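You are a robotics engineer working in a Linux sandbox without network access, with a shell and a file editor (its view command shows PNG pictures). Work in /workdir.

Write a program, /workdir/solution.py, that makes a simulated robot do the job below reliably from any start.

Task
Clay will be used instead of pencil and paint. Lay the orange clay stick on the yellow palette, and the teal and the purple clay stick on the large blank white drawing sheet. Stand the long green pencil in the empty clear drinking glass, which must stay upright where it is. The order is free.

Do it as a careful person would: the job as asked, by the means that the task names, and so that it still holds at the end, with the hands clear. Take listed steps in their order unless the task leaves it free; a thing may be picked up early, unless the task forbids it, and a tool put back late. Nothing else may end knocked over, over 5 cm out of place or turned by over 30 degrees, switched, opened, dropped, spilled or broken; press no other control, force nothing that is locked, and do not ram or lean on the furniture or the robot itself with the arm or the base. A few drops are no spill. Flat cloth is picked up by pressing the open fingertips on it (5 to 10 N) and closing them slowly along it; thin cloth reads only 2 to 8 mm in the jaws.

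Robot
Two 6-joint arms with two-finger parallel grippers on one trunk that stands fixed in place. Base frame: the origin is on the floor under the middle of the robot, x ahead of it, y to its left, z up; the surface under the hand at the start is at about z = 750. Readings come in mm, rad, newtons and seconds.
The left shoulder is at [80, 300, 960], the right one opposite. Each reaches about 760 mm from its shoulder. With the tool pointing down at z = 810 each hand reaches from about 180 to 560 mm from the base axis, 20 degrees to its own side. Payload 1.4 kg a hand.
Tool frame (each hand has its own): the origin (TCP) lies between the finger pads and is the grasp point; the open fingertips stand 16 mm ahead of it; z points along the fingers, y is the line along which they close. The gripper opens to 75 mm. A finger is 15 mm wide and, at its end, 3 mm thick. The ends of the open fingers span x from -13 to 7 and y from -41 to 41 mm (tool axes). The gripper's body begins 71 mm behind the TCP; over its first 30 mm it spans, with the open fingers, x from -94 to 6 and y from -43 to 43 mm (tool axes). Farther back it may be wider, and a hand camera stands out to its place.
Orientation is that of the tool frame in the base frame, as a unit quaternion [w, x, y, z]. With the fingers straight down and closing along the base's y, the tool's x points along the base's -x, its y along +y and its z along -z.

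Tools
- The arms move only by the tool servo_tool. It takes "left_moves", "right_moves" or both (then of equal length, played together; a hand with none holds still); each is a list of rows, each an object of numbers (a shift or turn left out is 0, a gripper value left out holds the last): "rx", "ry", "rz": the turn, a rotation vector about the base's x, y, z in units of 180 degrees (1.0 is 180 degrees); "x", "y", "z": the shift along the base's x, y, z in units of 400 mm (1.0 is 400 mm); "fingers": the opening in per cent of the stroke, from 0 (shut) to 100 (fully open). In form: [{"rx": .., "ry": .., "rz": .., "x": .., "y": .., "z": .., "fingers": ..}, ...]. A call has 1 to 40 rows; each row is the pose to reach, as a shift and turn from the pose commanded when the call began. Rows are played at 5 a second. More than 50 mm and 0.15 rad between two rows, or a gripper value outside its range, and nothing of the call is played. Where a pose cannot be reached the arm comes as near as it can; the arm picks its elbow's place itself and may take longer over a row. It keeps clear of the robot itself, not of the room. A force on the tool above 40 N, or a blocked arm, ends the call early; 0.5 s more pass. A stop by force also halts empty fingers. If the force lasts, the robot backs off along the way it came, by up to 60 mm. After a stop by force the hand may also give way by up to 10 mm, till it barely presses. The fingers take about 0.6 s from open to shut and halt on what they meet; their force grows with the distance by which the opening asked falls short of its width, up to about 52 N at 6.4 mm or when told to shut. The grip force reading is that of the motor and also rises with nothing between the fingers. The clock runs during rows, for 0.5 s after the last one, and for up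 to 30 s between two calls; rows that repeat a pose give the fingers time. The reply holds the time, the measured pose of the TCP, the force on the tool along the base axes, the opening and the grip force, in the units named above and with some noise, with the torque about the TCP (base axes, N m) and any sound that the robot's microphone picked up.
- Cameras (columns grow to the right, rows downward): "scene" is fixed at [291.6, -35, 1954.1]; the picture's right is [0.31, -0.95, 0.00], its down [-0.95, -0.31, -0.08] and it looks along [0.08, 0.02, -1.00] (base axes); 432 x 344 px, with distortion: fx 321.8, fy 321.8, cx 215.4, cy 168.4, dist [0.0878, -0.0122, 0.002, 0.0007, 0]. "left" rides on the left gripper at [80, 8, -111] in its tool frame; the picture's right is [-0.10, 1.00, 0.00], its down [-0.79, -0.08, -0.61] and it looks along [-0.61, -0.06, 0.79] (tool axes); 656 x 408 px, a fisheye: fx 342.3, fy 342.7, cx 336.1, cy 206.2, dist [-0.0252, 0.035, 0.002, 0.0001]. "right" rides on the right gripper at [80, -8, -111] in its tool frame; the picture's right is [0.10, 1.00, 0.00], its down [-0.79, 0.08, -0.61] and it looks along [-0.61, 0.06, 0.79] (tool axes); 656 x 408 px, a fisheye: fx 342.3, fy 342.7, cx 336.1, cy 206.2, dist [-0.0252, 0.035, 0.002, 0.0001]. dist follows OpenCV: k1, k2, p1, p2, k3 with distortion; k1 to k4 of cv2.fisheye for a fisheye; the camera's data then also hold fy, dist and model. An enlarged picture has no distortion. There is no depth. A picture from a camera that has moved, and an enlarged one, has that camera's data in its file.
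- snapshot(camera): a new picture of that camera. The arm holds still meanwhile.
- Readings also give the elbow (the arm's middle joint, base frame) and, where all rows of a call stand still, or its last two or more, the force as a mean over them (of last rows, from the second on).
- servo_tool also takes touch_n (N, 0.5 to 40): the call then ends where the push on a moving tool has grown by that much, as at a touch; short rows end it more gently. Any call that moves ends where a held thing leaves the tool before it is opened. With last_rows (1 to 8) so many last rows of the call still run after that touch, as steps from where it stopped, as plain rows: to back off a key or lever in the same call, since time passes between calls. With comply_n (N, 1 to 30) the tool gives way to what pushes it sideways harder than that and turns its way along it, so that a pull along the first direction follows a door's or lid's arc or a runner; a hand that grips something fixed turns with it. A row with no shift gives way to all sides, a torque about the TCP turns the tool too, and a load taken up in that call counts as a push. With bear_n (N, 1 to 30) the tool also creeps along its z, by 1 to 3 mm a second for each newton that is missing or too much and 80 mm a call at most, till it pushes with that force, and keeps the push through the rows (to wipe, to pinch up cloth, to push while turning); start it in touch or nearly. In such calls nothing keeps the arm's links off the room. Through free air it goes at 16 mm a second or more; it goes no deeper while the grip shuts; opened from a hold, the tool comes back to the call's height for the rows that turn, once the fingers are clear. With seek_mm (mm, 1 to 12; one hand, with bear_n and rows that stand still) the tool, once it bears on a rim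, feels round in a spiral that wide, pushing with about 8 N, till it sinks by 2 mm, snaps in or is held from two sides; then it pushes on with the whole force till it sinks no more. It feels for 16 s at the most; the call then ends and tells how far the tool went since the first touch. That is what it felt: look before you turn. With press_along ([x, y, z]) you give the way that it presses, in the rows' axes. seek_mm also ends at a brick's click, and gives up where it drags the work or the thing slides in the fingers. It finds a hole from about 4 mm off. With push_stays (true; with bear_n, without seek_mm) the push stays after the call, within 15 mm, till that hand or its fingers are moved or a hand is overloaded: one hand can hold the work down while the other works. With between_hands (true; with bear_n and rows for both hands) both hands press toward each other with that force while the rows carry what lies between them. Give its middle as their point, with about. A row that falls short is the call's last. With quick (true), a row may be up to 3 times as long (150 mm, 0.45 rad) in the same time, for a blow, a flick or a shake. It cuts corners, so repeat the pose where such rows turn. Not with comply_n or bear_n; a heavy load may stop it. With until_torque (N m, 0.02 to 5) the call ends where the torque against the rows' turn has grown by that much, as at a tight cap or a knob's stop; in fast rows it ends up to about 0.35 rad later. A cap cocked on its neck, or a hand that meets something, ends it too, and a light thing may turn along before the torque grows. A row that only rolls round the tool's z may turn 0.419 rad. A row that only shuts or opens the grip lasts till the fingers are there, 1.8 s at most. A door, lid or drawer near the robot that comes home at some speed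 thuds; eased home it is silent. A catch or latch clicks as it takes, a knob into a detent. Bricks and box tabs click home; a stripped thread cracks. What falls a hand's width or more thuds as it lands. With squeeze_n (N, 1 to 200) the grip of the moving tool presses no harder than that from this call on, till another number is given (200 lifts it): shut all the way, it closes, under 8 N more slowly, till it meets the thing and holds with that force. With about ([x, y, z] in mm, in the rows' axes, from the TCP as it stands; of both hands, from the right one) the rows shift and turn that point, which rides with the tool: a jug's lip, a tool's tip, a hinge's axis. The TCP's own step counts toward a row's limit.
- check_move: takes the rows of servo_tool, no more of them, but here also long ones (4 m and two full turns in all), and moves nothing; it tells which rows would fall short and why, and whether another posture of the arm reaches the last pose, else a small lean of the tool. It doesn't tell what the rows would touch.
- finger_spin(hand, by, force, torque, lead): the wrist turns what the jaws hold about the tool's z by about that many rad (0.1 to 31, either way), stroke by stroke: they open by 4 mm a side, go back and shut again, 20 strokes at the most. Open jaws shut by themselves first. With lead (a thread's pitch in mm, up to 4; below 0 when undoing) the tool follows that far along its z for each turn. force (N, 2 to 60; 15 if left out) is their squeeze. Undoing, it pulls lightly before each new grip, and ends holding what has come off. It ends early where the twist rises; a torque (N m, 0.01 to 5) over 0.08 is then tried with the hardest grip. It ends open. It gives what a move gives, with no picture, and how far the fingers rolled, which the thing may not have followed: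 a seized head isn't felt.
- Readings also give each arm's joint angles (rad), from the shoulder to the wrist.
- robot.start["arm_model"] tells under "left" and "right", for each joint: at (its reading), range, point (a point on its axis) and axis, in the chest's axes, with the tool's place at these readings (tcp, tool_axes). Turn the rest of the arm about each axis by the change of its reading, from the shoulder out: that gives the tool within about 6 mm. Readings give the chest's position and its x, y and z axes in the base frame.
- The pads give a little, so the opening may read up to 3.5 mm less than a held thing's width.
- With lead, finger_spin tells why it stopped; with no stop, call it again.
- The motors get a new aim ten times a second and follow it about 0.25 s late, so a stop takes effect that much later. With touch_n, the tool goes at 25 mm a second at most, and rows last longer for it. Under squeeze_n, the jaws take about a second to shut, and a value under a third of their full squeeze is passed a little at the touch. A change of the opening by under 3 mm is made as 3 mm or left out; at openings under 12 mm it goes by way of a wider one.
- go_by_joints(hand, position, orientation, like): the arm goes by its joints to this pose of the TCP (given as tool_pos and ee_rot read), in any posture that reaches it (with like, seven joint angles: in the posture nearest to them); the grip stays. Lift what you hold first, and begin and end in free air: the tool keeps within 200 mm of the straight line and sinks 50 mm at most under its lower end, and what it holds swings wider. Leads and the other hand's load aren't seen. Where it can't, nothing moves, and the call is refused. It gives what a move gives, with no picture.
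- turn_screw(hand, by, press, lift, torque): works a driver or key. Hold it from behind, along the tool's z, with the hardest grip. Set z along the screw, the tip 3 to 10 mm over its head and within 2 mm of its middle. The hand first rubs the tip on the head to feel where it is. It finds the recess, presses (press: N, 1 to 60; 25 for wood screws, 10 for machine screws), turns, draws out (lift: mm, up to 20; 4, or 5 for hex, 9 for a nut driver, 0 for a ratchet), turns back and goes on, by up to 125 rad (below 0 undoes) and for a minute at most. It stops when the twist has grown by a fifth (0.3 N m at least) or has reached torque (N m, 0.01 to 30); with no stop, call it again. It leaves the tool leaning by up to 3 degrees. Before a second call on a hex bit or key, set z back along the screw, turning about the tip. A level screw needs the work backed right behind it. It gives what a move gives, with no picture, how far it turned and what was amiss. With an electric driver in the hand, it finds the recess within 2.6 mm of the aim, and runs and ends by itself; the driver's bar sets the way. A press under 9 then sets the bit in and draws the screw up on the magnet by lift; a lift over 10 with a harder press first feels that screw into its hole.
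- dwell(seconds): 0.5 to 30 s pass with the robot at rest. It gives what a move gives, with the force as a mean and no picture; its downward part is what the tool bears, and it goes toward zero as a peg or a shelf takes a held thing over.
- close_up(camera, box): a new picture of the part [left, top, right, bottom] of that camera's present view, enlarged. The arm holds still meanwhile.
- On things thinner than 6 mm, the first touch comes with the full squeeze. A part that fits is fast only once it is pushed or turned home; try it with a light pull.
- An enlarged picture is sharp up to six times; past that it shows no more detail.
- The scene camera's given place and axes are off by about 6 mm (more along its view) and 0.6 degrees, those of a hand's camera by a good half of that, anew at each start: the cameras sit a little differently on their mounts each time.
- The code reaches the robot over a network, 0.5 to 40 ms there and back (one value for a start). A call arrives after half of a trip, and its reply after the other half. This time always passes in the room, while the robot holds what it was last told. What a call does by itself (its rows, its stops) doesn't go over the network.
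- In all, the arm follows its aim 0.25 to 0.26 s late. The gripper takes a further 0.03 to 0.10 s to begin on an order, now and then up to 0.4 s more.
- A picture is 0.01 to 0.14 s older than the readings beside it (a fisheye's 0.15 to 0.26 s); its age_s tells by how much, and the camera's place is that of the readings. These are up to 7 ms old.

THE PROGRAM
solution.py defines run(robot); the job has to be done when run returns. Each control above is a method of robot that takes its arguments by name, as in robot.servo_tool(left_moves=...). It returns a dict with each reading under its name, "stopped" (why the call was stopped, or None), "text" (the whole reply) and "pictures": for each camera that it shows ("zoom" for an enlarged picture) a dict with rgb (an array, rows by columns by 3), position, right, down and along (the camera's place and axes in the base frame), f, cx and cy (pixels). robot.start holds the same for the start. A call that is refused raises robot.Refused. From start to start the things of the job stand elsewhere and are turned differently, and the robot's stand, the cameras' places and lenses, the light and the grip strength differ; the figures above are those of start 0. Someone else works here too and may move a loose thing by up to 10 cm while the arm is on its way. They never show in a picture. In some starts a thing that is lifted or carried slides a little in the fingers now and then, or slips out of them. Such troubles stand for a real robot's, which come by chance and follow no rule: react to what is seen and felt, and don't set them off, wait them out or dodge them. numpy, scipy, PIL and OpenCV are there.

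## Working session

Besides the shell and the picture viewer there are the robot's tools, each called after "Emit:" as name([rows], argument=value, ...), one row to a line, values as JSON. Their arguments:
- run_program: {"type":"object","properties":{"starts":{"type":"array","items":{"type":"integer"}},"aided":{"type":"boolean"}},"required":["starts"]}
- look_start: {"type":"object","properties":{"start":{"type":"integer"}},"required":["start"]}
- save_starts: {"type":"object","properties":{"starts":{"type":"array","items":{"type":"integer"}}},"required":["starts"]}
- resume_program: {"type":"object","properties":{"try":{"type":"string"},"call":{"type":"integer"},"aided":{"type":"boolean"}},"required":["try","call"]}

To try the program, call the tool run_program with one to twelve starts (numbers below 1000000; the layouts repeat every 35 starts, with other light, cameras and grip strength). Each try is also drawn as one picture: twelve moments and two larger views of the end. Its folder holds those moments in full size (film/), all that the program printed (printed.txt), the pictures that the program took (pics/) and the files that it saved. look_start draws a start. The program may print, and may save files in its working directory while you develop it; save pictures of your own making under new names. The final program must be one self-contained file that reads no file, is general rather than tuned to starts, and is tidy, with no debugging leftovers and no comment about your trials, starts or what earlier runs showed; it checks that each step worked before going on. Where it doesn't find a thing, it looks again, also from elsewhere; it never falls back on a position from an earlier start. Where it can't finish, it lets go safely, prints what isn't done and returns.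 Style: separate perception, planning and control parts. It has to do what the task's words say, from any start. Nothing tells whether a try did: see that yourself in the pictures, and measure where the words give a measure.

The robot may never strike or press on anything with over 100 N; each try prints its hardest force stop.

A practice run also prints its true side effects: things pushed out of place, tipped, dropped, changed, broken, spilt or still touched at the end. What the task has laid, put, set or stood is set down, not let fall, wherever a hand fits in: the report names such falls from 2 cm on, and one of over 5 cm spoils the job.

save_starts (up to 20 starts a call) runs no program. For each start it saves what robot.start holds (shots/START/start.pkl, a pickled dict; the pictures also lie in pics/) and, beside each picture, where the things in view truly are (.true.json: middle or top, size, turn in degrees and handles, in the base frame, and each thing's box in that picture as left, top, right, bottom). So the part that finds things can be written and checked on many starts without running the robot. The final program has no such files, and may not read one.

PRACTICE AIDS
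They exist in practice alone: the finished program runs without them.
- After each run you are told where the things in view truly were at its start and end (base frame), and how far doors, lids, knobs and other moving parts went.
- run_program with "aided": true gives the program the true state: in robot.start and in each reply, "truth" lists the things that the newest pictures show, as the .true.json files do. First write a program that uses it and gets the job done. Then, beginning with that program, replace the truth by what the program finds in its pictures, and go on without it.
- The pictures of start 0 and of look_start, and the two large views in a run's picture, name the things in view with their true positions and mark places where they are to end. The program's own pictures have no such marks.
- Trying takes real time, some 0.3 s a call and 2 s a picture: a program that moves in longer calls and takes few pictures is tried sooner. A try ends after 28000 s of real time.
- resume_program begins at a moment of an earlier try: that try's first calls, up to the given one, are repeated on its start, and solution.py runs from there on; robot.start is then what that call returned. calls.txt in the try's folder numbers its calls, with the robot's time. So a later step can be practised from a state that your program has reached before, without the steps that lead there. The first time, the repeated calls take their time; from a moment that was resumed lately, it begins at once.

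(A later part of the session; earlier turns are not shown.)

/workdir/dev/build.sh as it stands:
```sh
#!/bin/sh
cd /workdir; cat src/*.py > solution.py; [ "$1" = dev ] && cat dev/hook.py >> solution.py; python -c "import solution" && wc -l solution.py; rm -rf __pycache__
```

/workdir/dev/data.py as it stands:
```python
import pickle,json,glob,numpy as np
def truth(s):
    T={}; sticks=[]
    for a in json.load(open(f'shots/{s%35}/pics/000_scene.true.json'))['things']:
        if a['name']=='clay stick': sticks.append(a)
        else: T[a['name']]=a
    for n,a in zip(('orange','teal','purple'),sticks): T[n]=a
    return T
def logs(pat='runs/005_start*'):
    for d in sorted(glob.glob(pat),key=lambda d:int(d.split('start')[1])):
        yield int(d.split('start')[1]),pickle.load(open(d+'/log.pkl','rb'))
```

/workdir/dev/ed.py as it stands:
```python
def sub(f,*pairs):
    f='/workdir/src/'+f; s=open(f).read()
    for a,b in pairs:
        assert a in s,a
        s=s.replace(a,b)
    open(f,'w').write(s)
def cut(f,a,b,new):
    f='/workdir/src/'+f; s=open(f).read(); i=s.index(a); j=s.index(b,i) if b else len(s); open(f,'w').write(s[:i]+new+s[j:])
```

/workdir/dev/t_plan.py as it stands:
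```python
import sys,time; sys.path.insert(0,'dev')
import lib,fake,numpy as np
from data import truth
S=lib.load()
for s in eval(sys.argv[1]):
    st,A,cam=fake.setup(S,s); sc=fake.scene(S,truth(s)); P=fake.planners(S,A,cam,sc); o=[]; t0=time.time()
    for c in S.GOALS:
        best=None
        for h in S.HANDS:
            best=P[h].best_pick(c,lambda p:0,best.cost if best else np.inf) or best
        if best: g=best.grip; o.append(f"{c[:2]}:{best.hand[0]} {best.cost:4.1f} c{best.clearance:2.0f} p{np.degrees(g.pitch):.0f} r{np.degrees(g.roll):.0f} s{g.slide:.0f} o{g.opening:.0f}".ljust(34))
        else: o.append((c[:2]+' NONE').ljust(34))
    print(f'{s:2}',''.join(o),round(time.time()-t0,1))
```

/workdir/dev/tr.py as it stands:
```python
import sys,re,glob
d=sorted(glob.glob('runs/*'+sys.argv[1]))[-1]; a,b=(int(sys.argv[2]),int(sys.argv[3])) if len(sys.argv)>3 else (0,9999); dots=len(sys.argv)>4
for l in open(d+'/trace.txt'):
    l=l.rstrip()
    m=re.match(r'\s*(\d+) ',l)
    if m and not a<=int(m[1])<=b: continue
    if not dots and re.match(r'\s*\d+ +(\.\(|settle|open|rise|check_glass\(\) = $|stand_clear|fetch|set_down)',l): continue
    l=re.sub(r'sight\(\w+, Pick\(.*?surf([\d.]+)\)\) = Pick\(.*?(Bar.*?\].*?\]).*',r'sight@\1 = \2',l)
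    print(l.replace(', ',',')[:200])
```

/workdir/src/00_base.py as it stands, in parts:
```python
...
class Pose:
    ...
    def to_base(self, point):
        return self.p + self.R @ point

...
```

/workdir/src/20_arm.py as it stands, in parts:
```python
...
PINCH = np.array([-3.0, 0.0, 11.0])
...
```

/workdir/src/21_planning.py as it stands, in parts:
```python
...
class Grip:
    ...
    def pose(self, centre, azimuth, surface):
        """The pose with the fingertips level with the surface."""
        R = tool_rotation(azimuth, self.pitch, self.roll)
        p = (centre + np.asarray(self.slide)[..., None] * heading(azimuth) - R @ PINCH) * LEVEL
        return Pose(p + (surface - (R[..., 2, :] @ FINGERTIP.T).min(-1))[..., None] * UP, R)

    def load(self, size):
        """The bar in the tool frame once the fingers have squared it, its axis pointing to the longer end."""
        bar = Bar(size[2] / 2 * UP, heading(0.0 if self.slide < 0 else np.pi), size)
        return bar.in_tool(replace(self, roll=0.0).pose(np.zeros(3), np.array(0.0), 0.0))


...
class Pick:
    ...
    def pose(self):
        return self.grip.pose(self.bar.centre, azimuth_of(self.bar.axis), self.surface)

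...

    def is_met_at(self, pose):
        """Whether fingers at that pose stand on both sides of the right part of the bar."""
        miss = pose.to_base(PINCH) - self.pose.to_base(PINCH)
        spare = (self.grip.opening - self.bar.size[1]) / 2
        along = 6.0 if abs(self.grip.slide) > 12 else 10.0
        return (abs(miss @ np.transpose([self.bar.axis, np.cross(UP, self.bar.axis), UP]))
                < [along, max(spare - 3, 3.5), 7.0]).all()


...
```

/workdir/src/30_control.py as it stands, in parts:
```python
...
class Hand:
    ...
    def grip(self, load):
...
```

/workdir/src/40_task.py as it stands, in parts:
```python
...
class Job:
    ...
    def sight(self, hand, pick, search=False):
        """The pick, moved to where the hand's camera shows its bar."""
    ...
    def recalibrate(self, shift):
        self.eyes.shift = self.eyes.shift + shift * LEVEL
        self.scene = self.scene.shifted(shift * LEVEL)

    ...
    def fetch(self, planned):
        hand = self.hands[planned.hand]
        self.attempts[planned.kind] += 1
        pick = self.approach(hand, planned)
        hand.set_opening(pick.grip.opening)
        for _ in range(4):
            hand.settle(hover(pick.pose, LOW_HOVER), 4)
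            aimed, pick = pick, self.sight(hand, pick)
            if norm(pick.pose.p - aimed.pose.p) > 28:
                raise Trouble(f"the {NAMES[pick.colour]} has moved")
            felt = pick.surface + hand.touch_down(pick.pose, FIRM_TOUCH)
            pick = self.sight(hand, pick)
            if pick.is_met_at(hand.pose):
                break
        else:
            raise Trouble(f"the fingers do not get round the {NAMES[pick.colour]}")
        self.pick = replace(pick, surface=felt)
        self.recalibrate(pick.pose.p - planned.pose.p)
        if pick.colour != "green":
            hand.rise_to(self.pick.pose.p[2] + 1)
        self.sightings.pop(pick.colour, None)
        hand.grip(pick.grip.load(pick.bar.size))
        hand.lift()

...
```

View /workdir/viz/a.png

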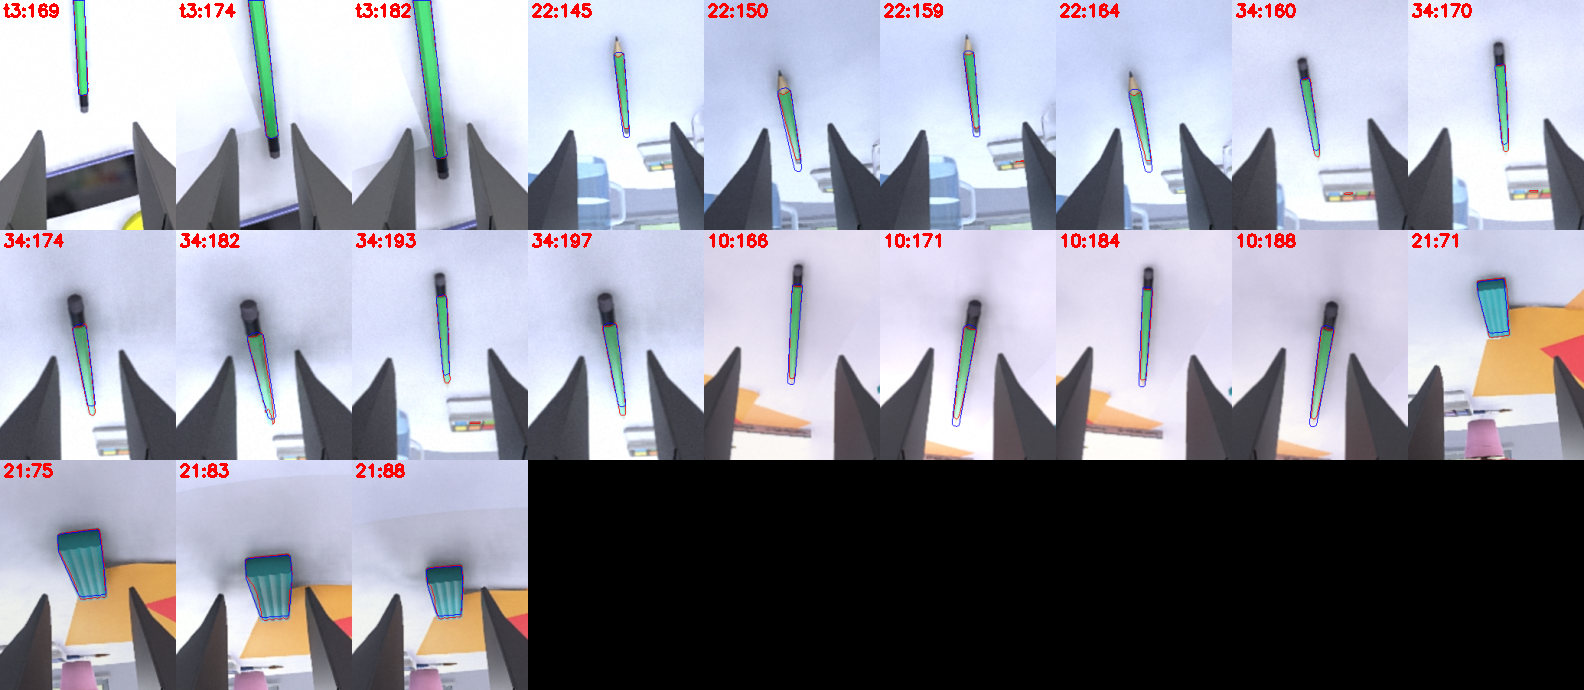

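```bash
cd /workdir && python - <<'E'
import sys; sys.path.insert(0,'dev')
from ed import sub,cut
sub('40_task.py',
("            pick = self.sight(hand, pick)\n            if pick.is_met_at","            pick = self.sight(hand, replace(pick, surface=felt))\n            if pick.is_met_at"),
("        self.pick = replace(pick, surface=felt)\n        self.recalibrate(pick.pose.p - planned.pose.p)\n",
 "        self.recalibrate(pick.pose.p - planned.pose.p)\n        self.pick = replace(pick.taken_at(hand.pose), surface=felt)\n"),
("        hand.grip(pick.grip.load(pick.bar.size))","        hand.grip(self.pick.grip.load(pick.bar.size))"))
sub('21_planning.py',
('''    def is_met_at(self, pose):''','''    def taken_at(self, pose):
        return replace(self, grip=replace(self.grip, slide=(pose.to_base(PINCH) - self.bar.centre) @ self.bar.axis))

    def is_met_at(self, pose):'''))
E
dev/build.sh dev; python dev/t_plan.py "range(35)"; ls shots/1/pics; python - <<'E'
import sys; sys.path.insert(0,'/workdir/dev')
from data import truth
T=truth(1)
for k in ('orange','pencil','water glass','water jug','paint palette','mobile phone'): print(k,T.get(k))
E
```

```text
1617 solution.py
 0 or:r 14.5 c24 p-24 r0 s24 o37     te:l  1.4 c74 p32 r0 s0 o45       pu:l  0.5 c86 p12 r0 s0 o45       gr:r 12.6 c25 p40 r0 s-62 o26      2.5
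 1 or NONE                           te:l  0.7 c95 p0 r0 s0 o45        pu:l  0.7 c70 p-12 r0 s0 o45      gr:l 18.8 c16 p12 r0 s-62 o34      1.4
 2 or:r 18.2 c19 p-24 r-7 s24 o37    te:l  1.4 c75 p32 r0 s0 o45       pu:l  0.5 c86 p12 r0 s0 o45       gr:r  5.4 c46 p-12 r-7 s62 o34     1.6
 3 or:r  2.1 c70 p22 r0 s0 o45       te:l  1.4 c64 p32 r0 s0 o45       pu:l  0.5 c86 p12 r0 s0 o45       gr:l  5.7 c84 p0 r7 s62 o34        2.3
 4 or:r  4.5 c38 p22 r7 s0 o45       te:l  2.2 c70 p40 r0 s8 o45       pu:l  0.5 c86 p12 r0 s0 o45       gr:l  5.7 c62 p0 r7 s62 o34        2.4
 5 or:r  8.5 c34 p40 r0 s-24 o37     te:l  1.6 c78 p32 r0 s-8 o45      pu:l  0.5 c86 p12 r0 s0 o45       gr:r 12.3 c34 p40 r-7 s-62 o26     1.7
 6 or:r  8.1 c40 p-24 r0 s16 o45     te:l  2.1 c78 p32 r0 s-8 o45      pu:l  0.5 c86 p12 r0 s0 o45       gr:r 18.9 c16 p40 r-7 s-62 o26     1.8
 7 or:r  2.0 c53 p12 r0 s0 o45       te:l  1.4 c54 p32 r0 s0 o45       pu:l  0.5 c86 p12 r0 s0 o45       gr:r 13.9 c72 p40 r0 s-62 o34      2.3
 8 or:r 10.2 c40 p-24 r0 s24 o45     te:l  1.4 c81 p32 r0 s0 o45       pu:l  0.4 c92 p0 r0 s0 o45        gr:l  6.3 c77 p0 r-7 s62 o34       3.2
 9 or:r  2.6 c43 p22 r0 s0 o45       te:l  1.9 c59 p40 r0 s0 o45       pu:l  0.5 c70 p12 r0 s0 o45       gr:l  7.4 c56 p0 r7 s62 o34        1.9
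10 or:r  7.2 c37 p-24 r0 s16 o45     te:l  1.9 c78 p40 r0 s0 o45       pu:l  0.5 c70 p12 r0 s0 o45       gr:r  8.4 c46 p22 r0 s-62 o34      2.2
11 or:r  3.1 c40 p22 r0 s0 o45       te:l  1.4 c62 p32 r0 s0 o45       pu:l  0.5 c86 p12 r0 s0 o45       gr:l  6.4 c65 p-12 r7 s62 o34      1.8
12 or:r  3.7 c40 p40 r0 s-8 o45      te:l  1.4 c81 p32 r0 s0 o45       pu:l  0.4 c92 p0 r0 s0 o45        gr:r  5.0 c72 p0 r0 s62 o34        2.7
13 or:r  1.9 c53 p12 r0 s0 o45       te:l  1.9 c73 p40 r0 s0 o45       pu:l  0.5 c70 p12 r0 s0 o45       gr:l  9.3 c65 p-12 r7 s62 o34      1.5
14 or:r  1.8 c53 p12 r0 s0 o45       te:l  2.1 c50 p40 r0 s-8 o45      pu:l  0.5 c86 p12 r0 s0 o45       gr:r  0.9 c75 p-12 r0 s62 o34      2.3
15 or:r  3.3 c45 p40 r0 s0 o45       te:l  1.4 c75 p32 r0 s0 o45       pu:l  0.5 c86 p12 r0 s0 o45       gr:l  5.2 c76 p0 r7 s62 o34        2.0
16 or:r  2.0 c53 p12 r0 s0 o45       te:l  3.2 c42 p40 r0 s-16 o45     pu:l  0.5 c86 p12 r0 s0 o45       gr:l  5.9 c53 p0 r-7 s62 o34       2.5
17 or:r  6.2 c46 p-24 r0 s8 o45      te:l  1.9 c78 p40 r0 s0 o45       pu:l  0.5 c70 p12 r0 s0 o45       gr:r  9.1 c77 p32 r0 s-62 o34      1.2
18 or:r  8.0 c41 p12 r7 s0 o31       te:l  1.4 c62 p32 r0 s0 o45       pu:l  0.5 c86 p12 r0 s0 o45       gr:r 11.3 c35 p-24 r0 s62 o20      1.5
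19 or:r  2.1 c53 p12 r0 s0 o45       te:l  4.2 c35 p40 r0 s-16 o45     pu:l  0.5 c95 p12 r0 s0 o45       gr:r  6.3 c71 p22 r0 s-62 o34      1.6
20 or:r  2.4 c49 p22 r0 s0 o45       te:l  1.9 c68 p40 r0 s0 o45       pu:l  0.5 c70 p12 r0 s0 o45       gr:l 12.9 c75 p-24 r-7 s62 o34     1.4
21 or:r 22.6 c12 p-24 r-7 s24 o31    te:l  1.9 c78 p40 r0 s0 o45       pu:l  0.5 c70 p12 r0 s0 o45       gr:r  1.6 c71 p-12 r0 s62 o34      2.1
22 or:l  2.8 c53 p12 r0 s0 o37       te:l  1.6 c57 p12 r0 s0 o45       pu:l  0.7 c101 p-12 r0 s0 o45     gr:l  3.6 c66 p32 r0 s-62 o34      2.4
23 or:r  5.5 c40 p12 r7 s0 o37       te:l  1.4 c62 p32 r0 s0 o45       pu:l  0.5 c86 p12 r0 s0 o45       gr:r  8.6 c28 p40 r0 s-62 o34      1.5
24 or:l  2.2 c48 p22 r0 s0 o45       te:l  1.1 c65 p0 r0 s0 o45        pu:l  0.7 c100 p-12 r0 s0 o45     gr:l  1.7 c72 p-12 r0 s62 o34      2.8
25 or:r  6.7 c42 p-24 r0 s16 o45     te:l  1.9 c78 p40 r0 s0 o45       pu:l  0.5 c70 p12 r0 s0 o45       gr:l  6.1 c82 p0 r7 s62 o34        2.6
26 or:r  7.1 c40 p-24 r0 s16 o45     te:l  1.9 c78 p40 r0 s0 o45       pu:l  0.5 c70 p12 r0 s0 o45       gr:r 18.7 c29 p40 r-7 s-62 o26     1.2
27 or:r  5.4 c35 p40 r0 s-16 o45     te:l  1.4 c75 p32 r0 s0 o45       pu:l  0.5 c86 p12 r0 s0 o45       gr:r  6.6 c97 p32 r0 s-62 o34      1.6
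28 or:r  2.6 c43 p32 r0 s0 o45       te:l  1.9 c78 p40 r0 s0 o45       pu:l  0.5 c70 p12 r0 s0 o45       gr:l  7.0 c68 p-12 r-7 s62 o34     1.6
29 or:r 10.0 c25 p0 r7 s0 o37        te:l  1.4 c72 p32 r0 s0 o45       pu:l  0.4 c92 p0 r0 s0 o45        gr:r  6.8 c35 p40 r0 s-62 o34      2.3
30 or:r  8.4 c33 p40 r7 s-24 o45     te:l  1.4 c81 p32 r0 s0 o45       pu:l  0.4 c92 p0 r0 s0 o45        gr:r  3.9 c77 p0 r0 s62 o34        2.9
31 or:r  8.8 c28 p40 r7 s-8 o37      te:l  1.4 c70 p32 r0 s0 o45       pu:l  0.4 c92 p0 r0 s0 o45        gr:r 11.2 c18 p40 r0 s-62 o34      2.2
32 or:r  2.3 c48 p12 r0 s0 o45       te:l  1.6 c43 p32 r0 s0 o45       pu:l  0.5 c86 p12 r0 s0 o45       gr:r  4.1 c88 p-24 r0 s62 o34      2.0
33 or:r  9.0 c34 p-24 r0 s16 o45     te:l  1.4 c74 p32 r0 s0 o45       pu:l  0.5 c86 p12 r0 s0 o45       gr:l  7.2 c65 p-24 r0 s62 o34      1.7
34 or:l  3.6 c61 p12 r0 s-8 o37      te:l  8.4 c30 p40 r-7 s-16 o37    pu:l  0.7 c101 p-12 r0 s0 o45     gr:l  2.1 c55 p32 r0 s-62 o34      2.1
000_left.json
000_left.png
000_left.true.json
000_right.json
000_right.png
000_right.true.json
000_scene.json
000_scene.png
000_scene.true.json
orange {'name': 'clay stick', 'centre': [530.0, 190.0, 755.0], 'corners': [[495.0, 197.0, 755.0], [496.0, 177.0, 755.0], [565.0, 183.0, 755.0], [564.0, 203.0, 755.0]], 'top_z': 759.0, 'box': [164, 174, 183, 186]}
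pencil {'name': 'pencil', 'centre': [375.0, 179.0, 753.0], 'size': [187.0, 8.0, 7.0], 'yaw': 3.0, 'tilt': 0, 'foot_top_z': [750.0, 757.0], 'box': [190, 156, 236, 174]}
water glass {'name': 'water glass', 'centre': [509.0, 247.0, 816.0], 'size': [62.0, 60.0, 132.0], 'yaw': -10.0, 'tilt': 0, 'foot_top_z': [750.0, 882.0], 'box': [172, 180, 186, 192]}
water jug None
paint palette {'name': 'paint palette', 'centre': [472.0, -65.0, 756.0], 'size': [178.0, 214.0, 12.0], 'yaw': 22.0, 'tilt': 0, 'foot_top_z': [750.0, 762.0], 'box': [144, 84, 194, 136]}
mobile phone {'name': 'mobile phone', 'centre': [374.0, 107.0, 754.0], 'size': [153.0, 71.0, 8.0], 'yaw': -173.0, 'tilt': 0, 'foot_top_z': [750.0, 758.0], 'box': [186, 131, 229, 163]}
```

Emit:
run_program(starts=[35,56,57,69,45,37])

```text
start 35: the program ran to its end; ended at 328 s after 301 calls; force stops 0; side effects: none; picture: runs/008_start35/film.png
truly, at the start (base frame, mm): clay stick middle [474.0, -205.0, 755.0]; paint palette middle [300.0, -334.0, 756.0], turned 17.0 degrees; clay stick middle [587.0, 21.0, 755.0]; drawing sheet middle [410.0, 99.0, 750.0], its own corners [[585.0, 147.0, 750.0], [423.0, 281.0, 750.0], [234.0, 52.0, 750.0], [396.0, -82.0, 750.0]], 100% lying open; clay stick middle [516.0, 276.0, 755.0]; pencil middle [487.0, -59.0, 753.0], turned 49.0 degrees; water glass middle [526.0, -167.0, 816.0], turned 55.0 degrees; mobile phone middle [305.0, -153.0, 754.0], turned 142.0 degrees; phone power button middle [273.0, -174.0, 754.0], slid to -0.0 (shut 0.0, open 1.0); water jug middle [589.0, -405.0, 815.0], turned 175.0 degrees; phone volume button middle [250.0, -155.0, 754.0], slid to -0.0 (shut 0.0, open 1.0); paint box middle [700.0, -269.0, 758.0], turned 47.0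 degrees; modelling clay box middle [717.0, 231.0, 760.0], turned 140.0 degrees; clay tray middle [717.0, 230.0, 754.0], slid to -0.0 (shut 0.0, open 150.0); pale paper sheet middle [757.0, 141.0, 750.0], its own corners [[935.0, 105.0, 750.0], [850.0, 297.0, 750.0], [579.0, 176.0, 750.0], [664.0, -16.0, 750.0]], 100% lying open; clay box flap middle [778.0, 180.0, 759.0], turned to 0.0 degrees (shut 0.0, open 170.0)
truly, at the end (base frame, mm): clay stick middle [288.0, -353.0, 767.0]; paint palette middle [299.0, -335.0, 756.0], turned 17.0 degrees; clay stick middle [383.0, 2.0, 755.0]; drawing sheet middle [401.0, 88.0, 750.0], its own corners [[578.0, 134.0, 750.0], [417.0, 269.0, 750.0], [225.0, 42.0, 750.0], [386.0, -93.0, 750.0]], 100% lying open; clay stick middle [425.0, 60.0, 755.0]; pencil middle [544.0, -165.0, 848.0], turned 176.0 degrees; water glass middle [526.0, -167.0, 816.0], turned 54.0 degrees; mobile phone middle [305.0, -153.0, 754.0], turned 142.0 degrees; water jug middle [589.0, -405.0, 815.0], turned 175.0 degrees
truly, parts that move: phone power button slides from 0 (shut) to 1 (open) mm: -0 at the start, -0 to -0 on the way, -0 at the end; phone volume button slides from 0 (shut) to 1 (open) mm: -0 at the start, -0 to -0 on the way, -0 at the end; clay tray slides from 0 (shut) to 150 (open) mm: -0 at the start, -0 to -0 on the way, -0 at the end; clay box flap turns from 0 (shut) to 170 (open) degrees: 0 at the start, 0 to 0 on the way, 0 at the end
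Looking again, as the orange clay stick lies elsewhere than expected.
Looking again, as a move was stopped: stopped in row 6 (right hand): the held thing left the tool; the commanded pose is now the measured one.
calls 301 real 529s

start 56: the program ran to its end; ended at 233 s after 278 calls; force stops 0; side effects: none; picture: runs/008_start56/film.png
truly, at the start (base frame, mm): clay stick middle [509.0, -170.0, 755.0]; paint palette middle [322.0, -284.0, 756.0], turned 8.0 degrees; clay stick middle [622.0, 57.0, 755.0]; drawing sheet middle [445.0, 135.0, 750.0], its own corners [[621.0, 182.0, 750.0], [459.0, 316.0, 750.0], [270.0, 87.0, 750.0], [431.0, -47.0, 750.0]], 100% lying open; clay stick middle [552.0, 311.0, 755.0]; pencil middle [400.0, -69.0, 753.0], turned 141.0 degrees; water glass middle [543.0, -117.0, 816.0], turned -49.0 degrees; mobile phone middle [340.0, -118.0, 754.0], turned 142.0 degrees; water jug middle [624.0, -370.0, 815.0], turned 175.0 degrees; phone volume button middle [285.0, -120.0, 754.0], slid to -0.0 (shut 0.0, open 1.0); paint box middle [736.0, -234.0, 758.0], turned 47.0 degrees; modelling clay box middle [752.0, 266.0, 760.0], turned 140.0 degrees; pale paper sheet middle [792.0, 176.0, 750.0], its own corners [[971.0, 140.0, 750.0], [885.0, 332.0, 750.0], [614.0, 212.0, 750.0], [699.0, 20.0, 750.0]], 100% lying open; clay box flap middle [813.0, 215.0, 759.0], turned to 0.0 degrees (shut 0.0, open 170.0)
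truly, at the end (base frame, mm): clay stick middle [509.0, -170.0, 755.0]; paint palette middle [322.0, -284.0, 756.0], turned 8.0 degrees; clay stick middle [455.0, 142.0, 755.0]; drawing sheet middle [449.0, 132.0, 750.0], its own corners [[624.0, 182.0, 750.0], [460.0, 314.0, 750.0], [274.0, 82.0, 750.0], [438.0, -49.0, 750.0]], 100% lying open; clay stick middle [498.0, 196.0, 755.0]; pencil middle [547.0, -102.0, 848.0], turned 87.0 degrees; water glass middle [543.0, -117.0, 816.0], turned -49.0 degrees; phone volume button middle [285.0, -120.0, 754.0], slid to -0.0 (shut 0.0, open 1.0); mobile phone middle [340.0, -118.0, 754.0], turned 142.0 degrees; water jug middle [624.0, -370.0, 815.0], turned 175.0 degrees; sketch book middle [-79.0, -687.0, 959.0], turned 47.0 degrees; sketch book middle [-62.0, -713.0, 941.0], turned 45.0 degrees
truly, parts that move: phone volume button slides from 0 (shut) to 1 (open) mm: -0 at the start, -0 to -0 on the way, -0 at the end; clay box flap turns from 0 (shut) to 170 (open) degrees: 0 at the start, 0 to 0 on the way, 0 at the end; clay tray slides from 0 (shut) to 150 (open) mm: -0 at the start, -0 to -0 on the way, -0 at the end
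Looking again, as the teal clay stick lies elsewhere than expected.
Looking again, as the pencil lies elsewhere than expected.
Looking again, as no grip is within reach.
Looking again, as no grip is within reach.
Looking again, as no grip is within reach.
Looking again, as no grip is within reach.
Looking again, as no grip is within reach.
Looking again, as no grip is within reach.
Looking again, as no grip is within reach.
Looking again, as no grip is within reach.
Looking again, as no grip is within reach.
Looking again, as no grip is within reach.
Looking again, as no grip is within reach.
Looking again, as no grip is within reach.
Looking again, as no grip is within reach.
Not done: the orange clay stick has not been seen at the palette.
calls 278 real 426s

start 57: the program ran to its end; ended at 304 s after 289 calls; force stops 0; side effects: none; picture: runs/008_start57/film.png
truly, at the start (base frame, mm): clay stick middle [480.0, 240.0, 755.0]; paint palette middle [389.0, 22.0, 756.0], turned -76.0 degrees; clay stick middle [400.0, 480.0, 755.0]; drawing sheet middle [219.0, 410.0, 750.0], its own corners [[310.0, 568.0, 750.0], [101.0, 548.0, 750.0], [129.0, 252.0, 750.0], [338.0, 272.0, 750.0]], 100% lying open; clay stick middle [170.0, 610.0, 755.0]; pencil middle [473.0, 278.0, 753.0], turned 172.0 degrees; water glass middle [540.0, 379.0, 816.0], turned 56.0 degrees; mobile phone middle [324.0, 157.0, 754.0], turned -173.0 degrees; phone power button middle [316.0, 121.0, 754.0], slid to -0.0 (shut 0.0, open 1.0); sketch book middle [430.0, -542.0, 959.0], turned 92.0 degrees; sketch book middle [460.0, -548.0, 941.0], turned 90.0 degrees; water jug middle [703.0, 180.0, 815.0], turned -140.0 degrees; paint box middle [685.0, 355.0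, 758.0], turned 92.0 degrees; paper sheet middle [516.0, 629.0, 751.0], its own corners [[635.0, 767.0, 750.0], [425.0, 787.0, 751.0], [399.0, 491.0, 755.0], [607.0, 471.0, 750.0]], 100% lying open; paper sheet middle [580.0, 605.0, 750.0], its own corners [[704.0, 738.0, 750.0], [496.0, 767.0, 751.0], [455.0, 473.0, 750.0], [663.0, 444.0, 750.0]], 100% lying open; pale paper sheet middle [436.0, 685.0, 750.0], its own corners [[587.0, 786.0, 750.0], [391.0, 861.0, 750.0], [284.0, 584.0, 750.0], [480.0, 508.0, 750.0]], 100% lying open
truly, at the end (base frame, mm): clay stick middle [377.0, 43.0, 767.0]; paint palette middle [390.0, 27.0, 756.0], turned -76.0 degrees; clay stick middle [400.0, 480.0, 755.0]; drawing sheet middle [219.0, 410.0, 750.0], its own corners [[310.0, 568.0, 750.0], [101.0, 548.0, 750.0], [129.0, 252.0, 750.0], [338.0, 272.0, 750.0]], 100% lying open; clay stick middle [170.0, 610.0, 755.0]; pencil middle [531.0, 392.0, 847.0], turned 142.0 degrees; water glass middle [540.0, 379.0, 816.0], turned 56.0 degrees; jar candle middle [295.0, -530.0, 979.0], turned 180.0 degrees; sea shell middle [185.0, -525.0, 946.0], turned 98.0 degrees; mobile phone middle [324.0, 157.0, 754.0], turned -173.0 degrees; sketch book middle [430.0, -542.0, 959.0], turned 92.0 degrees; sketch book middle [460.0, -548.0, 941.0], turned 90.0 degrees
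truly, parts that move: phone power button slides from 0 (shut) to 1 (open) mm: -0 at the start, -0 to -0 on the way, -0 at the end; phone volume button slides from 0 (shut) to 1 (open) mm: -0 at the start, -0 to -0 on the way, -0 at the end
Looking again, as the orange clay stick lies elsewhere than expected.
Looking again, as no grip is within reach.
Looking again, as no grip is within reach.
Looking again, as no grip is within reach.
Looking again, as no grip is within reach.
Looking again, as no grip is within reach.
Looking again, as no grip is within reach.
Looking again, as no grip is within reach.
Looking again, as no grip is within reach.
Looking again, as no grip is within reach.
Looking again, as no grip is within reach.
Looking again, as no grip is within reach.
Looking again, as no grip is within reach.
Looking again, as no grip is within reach.
Looking again, as no grip is within reach.
Looking again, as no grip is within reach.
Not done: the teal clay stick has not been seen at the sheet.
Not done: the purple clay stick has not been seen at the sheet.
calls 289 real 431s

start 69: the program ran to its end; ended at 266 s after 267 calls; force stops 0; side effects: none; picture: runs/008_start69/film.png
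truly, at the start (base frame, mm): clay stick middle [480.0, 240.0, 755.0]; paint palette middle [428.0, -21.0, 756.0], turned 1.0 degrees; clay stick middle [400.0, 480.0, 755.0]; drawing sheet middle [219.0, 410.0, 750.0], its own corners [[310.0, 568.0, 750.0], [101.0, 548.0, 750.0], [129.0, 252.0, 750.0], [338.0, 272.0, 750.0]], 100% lying open; clay stick middle [170.0, 610.0, 755.0]; pencil middle [488.0, 273.0, 753.0], turned 0.0 degrees; water glass middle [455.0, 406.0, 816.0], turned 97.0 degrees; mobile phone middle [324.0, 157.0, 754.0], turned -173.0 degrees; phone power button middle [316.0, 121.0, 754.0], slid to -0.0 (shut 0.0, open 1.0); sketch book middle [430.0, -542.0, 959.0], turned 92.0 degrees; sketch book middle [460.0, -548.0, 941.0], turned 90.0 degrees; water jug middle [703.0, 180.0, 815.0], turned -140.0 degrees; paint box middle [685.0, 355.0, 758.0], turned 92.0 degrees; paper sheet middle [516.0, 629.0, 751.0], its own corners [[635.0, 767.0, 750.0], [425.0, 787.0, 751.0], [399.0, 491.0, 755.0], [607.0, 471.0, 750.0]], 100% lying open; paper sheet middle [580.0, 605.0, 750.0], its own corners [[704.0, 738.0, 750.0], [496.0, 767.0, 751.0], [455.0, 473.0, 750.0], [663.0, 444.0, 750.0]], 100% lying open; pale paper sheet middle [436.0, 685.0, 750.0], its own corners [[587.0, 786.0, 750.0], [391.0, 861.0, 750.0], [284.0, 584.0, 750.0], [480.0, 508.0, 750.0]], 100% lying open
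truly, at the end (base frame, mm): clay stick middle [421.0, -12.0, 767.0]; paint palette middle [428.0, -21.0, 756.0], turned 1.0 degrees; clay stick middle [275.0, 392.0, 755.0]; drawing sheet middle [225.0, 416.0, 750.0], its own corners [[306.0, 579.0, 751.0], [99.0, 547.0, 750.0], [145.0, 253.0, 750.0], [352.0, 286.0, 750.0]], 100% lying open; clay stick middle [209.0, 501.0, 755.0]; pencil middle [472.0, 410.0, 847.0], turned -160.0 degrees; water glass middle [455.0, 406.0, 816.0], turned 97.0 degrees; mobile phone middle [324.0, 157.0, 754.0], turned -173.0 degrees; sea shell middle [185.0, -525.0, 946.0], turned 98.0 degrees
truly, parts that move: phone power button slides from 0 (shut) to 1 (open) mm: -0 at the start, -0 to -0 on the way, -0 at the end; clay tray slides from 0 (shut) to 150 (open) mm: -0 at the start, -0 to -0 on the way, -0 at the end; clay box flap turns from 0 (shut) to 170 (open) degrees: 0 at the start, 0 to 0 on the way, 0 at the end; phone volume button slides from 0 (shut) to 1 (open) mm: -0 at the start, -0 to -0 on the way, -0 at the end
Looking again, as the purple clay stick lies elsewhere than expected.
Looking again, as the orange clay stick lies elsewhere than expected.
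Looking again, as the teal clay stick lies elsewhere than expected.
Looking again, as the pencil lies elsewhere than expected.
calls 267 real 455s

start 45: the program ran to its end; ended at 271 s after 271 calls; force stops 0; side effects: none; picture: runs/008_start45/film.png
truly, at the start (base frame, mm): clay stick middle [509.0, -170.0, 755.0]; paint palette middle [337.0, -311.0, 756.0], turned 30.0 degrees; clay stick middle [622.0, 57.0, 755.0]; drawing sheet middle [445.0, 135.0, 750.0], its own corners [[621.0, 182.0, 750.0], [459.0, 316.0, 750.0], [270.0, 87.0, 750.0], [431.0, -47.0, 750.0]], 100% lying open; clay stick middle [552.0, 311.0, 755.0]; pencil middle [532.0, -21.0, 753.0], turned 61.0 degrees; water glass middle [595.0, -160.0, 816.0], turned -164.0 degrees; phone power button middle [309.0, -138.0, 754.0], slid to -0.0 (shut 0.0, open 1.0); mobile phone middle [340.0, -118.0, 754.0], turned 142.0 degrees; water jug middle [624.0, -370.0, 815.0], turned 175.0 degrees; phone volume button middle [285.0, -120.0, 754.0], slid to -0.0 (shut 0.0, open 1.0); modelling clay box middle [752.0, 266.0, 760.0], turned 140.0 degrees; paint box middle [736.0, -234.0, 758.0], turned 47.0 degrees; clay tray middle [752.0, 266.0, 754.0], slid to -0.0 (shut 0.0, open 150.0); pale paper sheet middle [792.0, 176.0, 750.0], its own corners [[971.0, 140.0, 750.0], [885.0, 332.0, 750.0], [614.0, 212.0, 750.0], [699.0, 20.0, 750.0]], 100% lying open; clay box flap middle [813.0, 215.0, 759.0], turned to 0.0 degrees (shut 0.0, open 170.0)
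truly, at the end (base frame, mm): clay stick middle [328.0, -330.0, 767.0]; paint palette middle [331.0, -316.0, 756.0], turned 30.0 degrees; clay stick middle [466.0, 145.0, 755.0]; drawing sheet middle [454.0, 140.0, 750.0], its own corners [[631.0, 184.0, 751.0], [471.0, 321.0, 750.0], [278.0, 95.0, 750.0], [438.0, -41.0, 750.0]], 100% lying open; clay stick middle [500.0, 215.0, 755.0]; pencil middle [585.0, -169.0, 846.0], turned 43.0 degrees; water glass middle [595.0, -160.0, 816.0], turned -164.0 degrees; mobile phone middle [340.0, -118.0, 754.0], turned 142.0 degrees
truly, parts that move: phone power button slides from 0 (shut) to 1 (open) mm: -0 at the start, -0 to -0 on the way, -0 at the end; phone volume button slides from 0 (shut) to 1 (open) mm: -0 at the start, -0 to -0 on the way, -0 at the end; clay tray slides from 0 (shut) to 150 (open) mm: -0 at the start, -0 to -0 on the way, -0 at the end; clay box flap turns from 0 (shut) to 170 (open) degrees: 0 at the start, 0 to 0 on the way, 0 at the end
Looking again, as the pencil is not where it was.
Looking again, as the pencil is not where it was.
calls 271 real 416s

start 37: the program ran to its end; ended at 295 s after 310 calls; force stops 0; side effects: none; picture: runs/008_start37/film.png
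truly, at the start (base frame, mm): clay stick middle [474.0, -205.0, 755.0]; paint palette middle [372.0, -320.0, 756.0], turned 45.0 degrees; clay stick middle [587.0, 21.0, 755.0]; drawing sheet middle [410.0, 99.0, 750.0], its own corners [[585.0, 147.0, 750.0], [423.0, 281.0, 750.0], [234.0, 52.0, 750.0], [396.0, -82.0, 750.0]], 100% lying open; clay stick middle [516.0, 276.0, 755.0]; pencil middle [545.0, -66.0, 753.0], turned 126.0 degrees; water glass middle [518.0, -159.0, 816.0], turned 116.0 degrees; mobile phone middle [305.0, -153.0, 754.0], turned 142.0 degrees; phone power button middle [273.0, -174.0, 754.0], slid to -0.0 (shut 0.0, open 1.0); water jug middle [589.0, -405.0, 815.0], turned 175.0 degrees; phone volume button middle [250.0, -155.0, 754.0], slid to -0.0 (shut 0.0, open 1.0); paint box middle [700.0, -269.0, 758.0], turned 47.0 degrees; modelling clay box middle [717.0, 231.0, 760.0], turned 140.0 degrees; clay tray middle [717.0, 230.0, 754.0], slid to -0.0 (shut 0.0, open 150.0); pale paper sheet middle [757.0, 141.0, 750.0], its own corners [[935.0, 105.0, 750.0], [850.0, 297.0, 750.0], [579.0, 176.0, 750.0], [664.0, -16.0, 750.0]], 100% lying open; clay box flap middle [778.0, 180.0, 759.0], turned to 0.0 degrees (shut 0.0, open 170.0)
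truly, at the end (base frame, mm): clay stick middle [474.0, -205.0, 755.0]; paint palette middle [372.0, -320.0, 756.0], turned 45.0 degrees; clay stick middle [406.0, 96.0, 755.0]; drawing sheet middle [409.0, 92.0, 750.0], its own corners [[582.0, 147.0, 750.0], [415.0, 273.0, 750.0], [236.0, 36.0, 750.0], [403.0, -90.0, 750.0]], 100% lying open; clay stick middle [447.0, 144.0, 755.0]; pencil middle [547.0, -64.0, 753.0], turned 126.0 degrees; water glass middle [518.0, -159.0, 816.0], turned 116.0 degrees; mobile phone middle [305.0, -153.0, 754.0], turned 142.0 degrees; water jug middle [589.0, -405.0, 815.0], turned 175.0 degrees
truly, parts that move: phone power button slides from 0 (shut) to 1 (open) mm: -0 at the start, -0 to -0 on the way, -0 at the end; phone volume button slides from 0 (shut) to 1 (open) mm: -0 at the start, -0 to -0 on the way, -0 at the end; clay tray slides from 0 (shut) to 150 (open) mm: -0 at the start, -0 to -0 on the way, -0 at the end; clay box flap turns from 0 (shut) to 170 (open) degrees: 0 at the start, 0 to 0 on the way, 0 at the end
Looking again, as a move was stopped: stopped in row 1 (left hand): the held thing left the tool; the commanded pose is now the measured one.
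Looking again, as the teal clay stick lies elsewhere than expected.
Looking again, as the pencil lies elsewhere than expected.
Looking again, as there is no clear way.
Looking again, as there is no clear way.
Looking again, as there is no clear way.
Looking again, as there is no clear way.
Looking again, as there is no clear way.
Looking again, as there is no clear way.
Looking again, as there is no clear way.
Looking again, as there is no clear way.
Looking again, as there is no clear way.
Looking again, as there is no clear way.
Looking again, as there is no clear way.
Looking again, as there is no clear way.
Looking again, as there is no clear way.
Not done: the orange clay stick has not been seen at the palette.
Not done: the pencil has not been seen at the glass.
calls 310 real 598s
```

```bash
cd /workdir
python dev/tr.py 008_start57 0 30; python dev/tr.py 008_start57 160 200| cut -c1-180; echo; python dev/tr.py 008_start37 20 190 | grep -v touch_down | grep -v '  = [-0-9]' | cut -c1-175
```

```text
  2 survey()
 12  =  or[473.0,214.0] te[390.0,455.0] pu[157.0,584.0] gr[467.0,252.0] pa[363.0,-8.0] V[533.8,356.2] V[684.6,137.2] stands=False
 12 choose() = Pick(orange,left,cost1.9,c53,Bar[473.2,213.6,755.0][0.99,0.1,0.0],s-8 p12 r0 o45 surf750.0)
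 13  travel(left,P[445.6,210.7,847.6]tilt12)
 14  sight@750.0 = Bar[481.6,249.3,752.5][1.0,0.09,0.0]
 17  recalibrate([8.4,35.8,-0.0]) =
 17  !! the orange clay stick lies elsewhere than expected
 17 survey()
 28  =  or[482.0,249.0] te[399.0,491.0] pu[166.0,620.0] gr[476.0,288.0] pa[372.0,28.0] V[541.2,392.5] V[693.1,173.1] stands=False
 28 choose() = Pick(orange,left,cost1.7,c53,Bar[481.6,249.4,755.0][1.0,0.1,0.0],s-8 p12 r0 o45 surf750.0)
 29  travel(left,P[453.9,246.6,847.6]tilt12)
 30  sight@750.0 = Bar[479.6,247.6,751.9][1.0,0.09,0.0]
169  =  or[389.0,39.0] te[411.0,484.0] pu[178.0,613.0] pa[384.0,26.0] V[553.8,385.0] V[705.0,166.0] stands=True
169 choose() =
169 survey()
179  =  or[389.0,39.0] te[411.0,484.0] pu[178.0,613.0] pa[384.0,26.0] V[553.8,385.0] V[704.9,166.1] stands=True
179 choose() =
179 survey()
189  =  or[389.0,39.0] te[411.0,484.0] pu[178.0,613.0] pa[384.0,26.0] V[553.8,385.0] V[705.0,166.0] stands=True
189 choose() =
189 survey()
199  =  or[389.0,39.0] te[411.0,484.0] pu[178.0,613.0] pa[384.0,26.0] V[553.8,385.0] V[704.9,166.1] stands=True
199 choose() =
199 survey()

 21  sight@751.9 = Bar[520.2,270.5,758.5][0.78,-0.62,0.0]
 30  sight@750.5 = Bar[519.4,271.4,758.9][0.79,-0.62,0.0]
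 31  recalibrate([2.9,-11.4,3.9]) =
 32  grip(Bar[-2.6,0.0,12.9][0.98,0.0,-0.21]) =  gap 18.2 F 6.4
 36 lay_stick(left)
 36  travel(left,P[449.2,144.7,799.1]tilt12)
 38  check_glass() =
 50 survey()
 56  =  or[834.0,208.0] te[592.0,13.0] pu[452.0,143.0] gr[552.0,-76.0] pa[385.0,-353.0] sh[412.0,91.0] V[523.8,-171.2] V[574.5,-430.7] stands=False
 56 choose() = Pick(teal,left,cost1.7,c74,Bar[592.4,13.2,755.0][0.77,-0.63,-0.0],s-8 p32 r0 o45 surf750.0)
 57  travel(left,P[551.0,47.1,838.6]tilt32)
 58  sight@750.0 = Bar[597.3,0.5,758.8][0.77,-0.64,0.0]
 59  check_glass() =
 62  sight@753.8 = Bar[588.0,10.5,763.5][0.78,-0.63,0.0]
 75  sight@764.1 = Bar[586.1,17.1,767.7][0.78,-0.62,0.0]
 76  recalibrate([-6.4,3.6,12.7]) =
 79  grip(Bar[-2.0,0.0,15.8][-0.85,0.0,0.53])
 80   !! a move was stopped: stopped in row 1 (left hand): the held thing left the tool; the commanded pose is now the measured one
 80  !! a move was stopped: stopped in row 1 (left hand): the held thing left the tool; the commanded pose is now the measured one
 83 survey()
 89  =  or[470.0,-212.0] te[585.0,18.0] pu[445.0,147.0] gr[546.0,-73.0] pa[379.0,-350.0] sh[409.0,100.0] V[517.5,-167.5] V[568.1,-427.1] stands=False
 89 choose() = Pick(teal,left,cost1.4,c74,Bar[585.3,17.7,755.0][0.75,-0.66,-0.0],s0 p32 r0 o45 surf750.0)
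 90  travel(left,P[551.1,47.7,838.6]tilt32)
 91  sight@750.0 = Bar[596.0,1.8,758.7][0.75,-0.66,0.0]
 94  recalibrate([10.7,-15.9,0.0]) =
 94  !! the teal clay stick lies elsewhere than expected
 94 survey()
 99  =  te[596.0,2.0] or[838.0,197.0] pu[456.0,131.0] gr[556.0,-89.0] pa[390.0,-366.0] sh[415.0,80.0] V[527.5,-182.5] V[578.9,-443.0] stands=False
 99 choose() = Pick(teal,left,cost1.9,c78,Bar[596.1,1.7,755.0][0.75,-0.66,-0.0],s0 p40 r0 o45 surf750.0)
100  travel(left,P[555.4,37.7,832.4]tilt40)
101  sight@750.0 = Bar[596.6,1.4,760.3][0.75,-0.66,0.0]
102  check_glass() =
105  sight@755.3 = Bar[584.9,13.2,765.5][0.76,-0.65,0.0]
116  sight@757.3 = Bar[587.0,17.1,766.0][0.76,-0.65,0.0]
117  recalibrate([-9.2,15.2,11.0]) =
120  grip(Bar[1.7,0.0,14.0][0.77,0.0,-0.64]) =  gap 17.6 F 5.3
124 lay_stick(left)
124  travel(left,P[400.3,103.2,798.8]tilt40)
126  check_glass() =
137 survey()
143  =  or[471.0,-213.0] te[403.0,92.0] pu[444.0,140.0] gr[547.0,-74.0] pa[380.0,-350.0] sh[409.0,91.0] V[518.8,-167.5] V[569.5,-427.7] stands=False
143 choose() = Pick(green,right,cost13.1,c47,Bar[547.1,-73.5,755.0][-0.6,0.8,0.0],s62 p-12 r-7 o34 surf750.0)
144  travel(right,P[494.2,-18.9,848.2]tilt14)
145  sight@750.0 = Bar[559.3,-55.3,753.5][-0.64,0.77,0.0]
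148  recalibrate([9.9,16.4,-0.0]) =
148  !! the pencil lies elsewhere than expected
148 survey()
154  =  gr[557.0,-57.0] or[839.0,228.0] te[413.0,108.0] pu[454.0,157.0] pa[390.0,-334.0] sh[416.0,103.0] V[528.8,-151.2] V[579.5,-411.5] stands=False
154 choose() = Pick(green,right,cost15.8,c47,Bar[557.1,-57.3,755.0][-0.6,0.8,0.0],s62 p-12 r-7 o34 surf750.0)
155  travel(right,P[504.3,-2.6,848.2]tilt14)
156  sight@750.0 = Bar[552.8,-54.8,753.7][-0.62,0.78,0.0]
157  check_glass() =
161  sight@750.2 = Bar[553.0,-58.1,754.1][-0.62,0.79,0.0]
169  sight@753.5 = Bar[552.6,-59.4,757.3][-0.62,0.79,0.0]
170  recalibrate([-5.7,-3.0,3.8]) =
170  grip(Bar[56.9,0.0,27.3][0.98,0.0,0.21]) =  gap 6.1 F 22.6
174 stand_pencil(right)
174  check_glass() =
175  travel(right,P[512.6,-164.8,1083.8]tilt78)
175   !! there is no clear way
175  !! there is no clear way
176 survey()
184  =  or[833.0,224.0] te[407.0,105.0] pu[449.0,154.0] gr[558.0,-71.0] pa[385.0,-337.0] sh[413.0,104.0] V[522.5,-153.8] V[573.9,-414.3] stands=False
184 stand_pencil(right)
184  check_glass() =
185  travel(right,P[512.0,-164.3,1083.8]tilt78)
185   !! there is no clear way
185  !! there is no clear way
186 survey()
```

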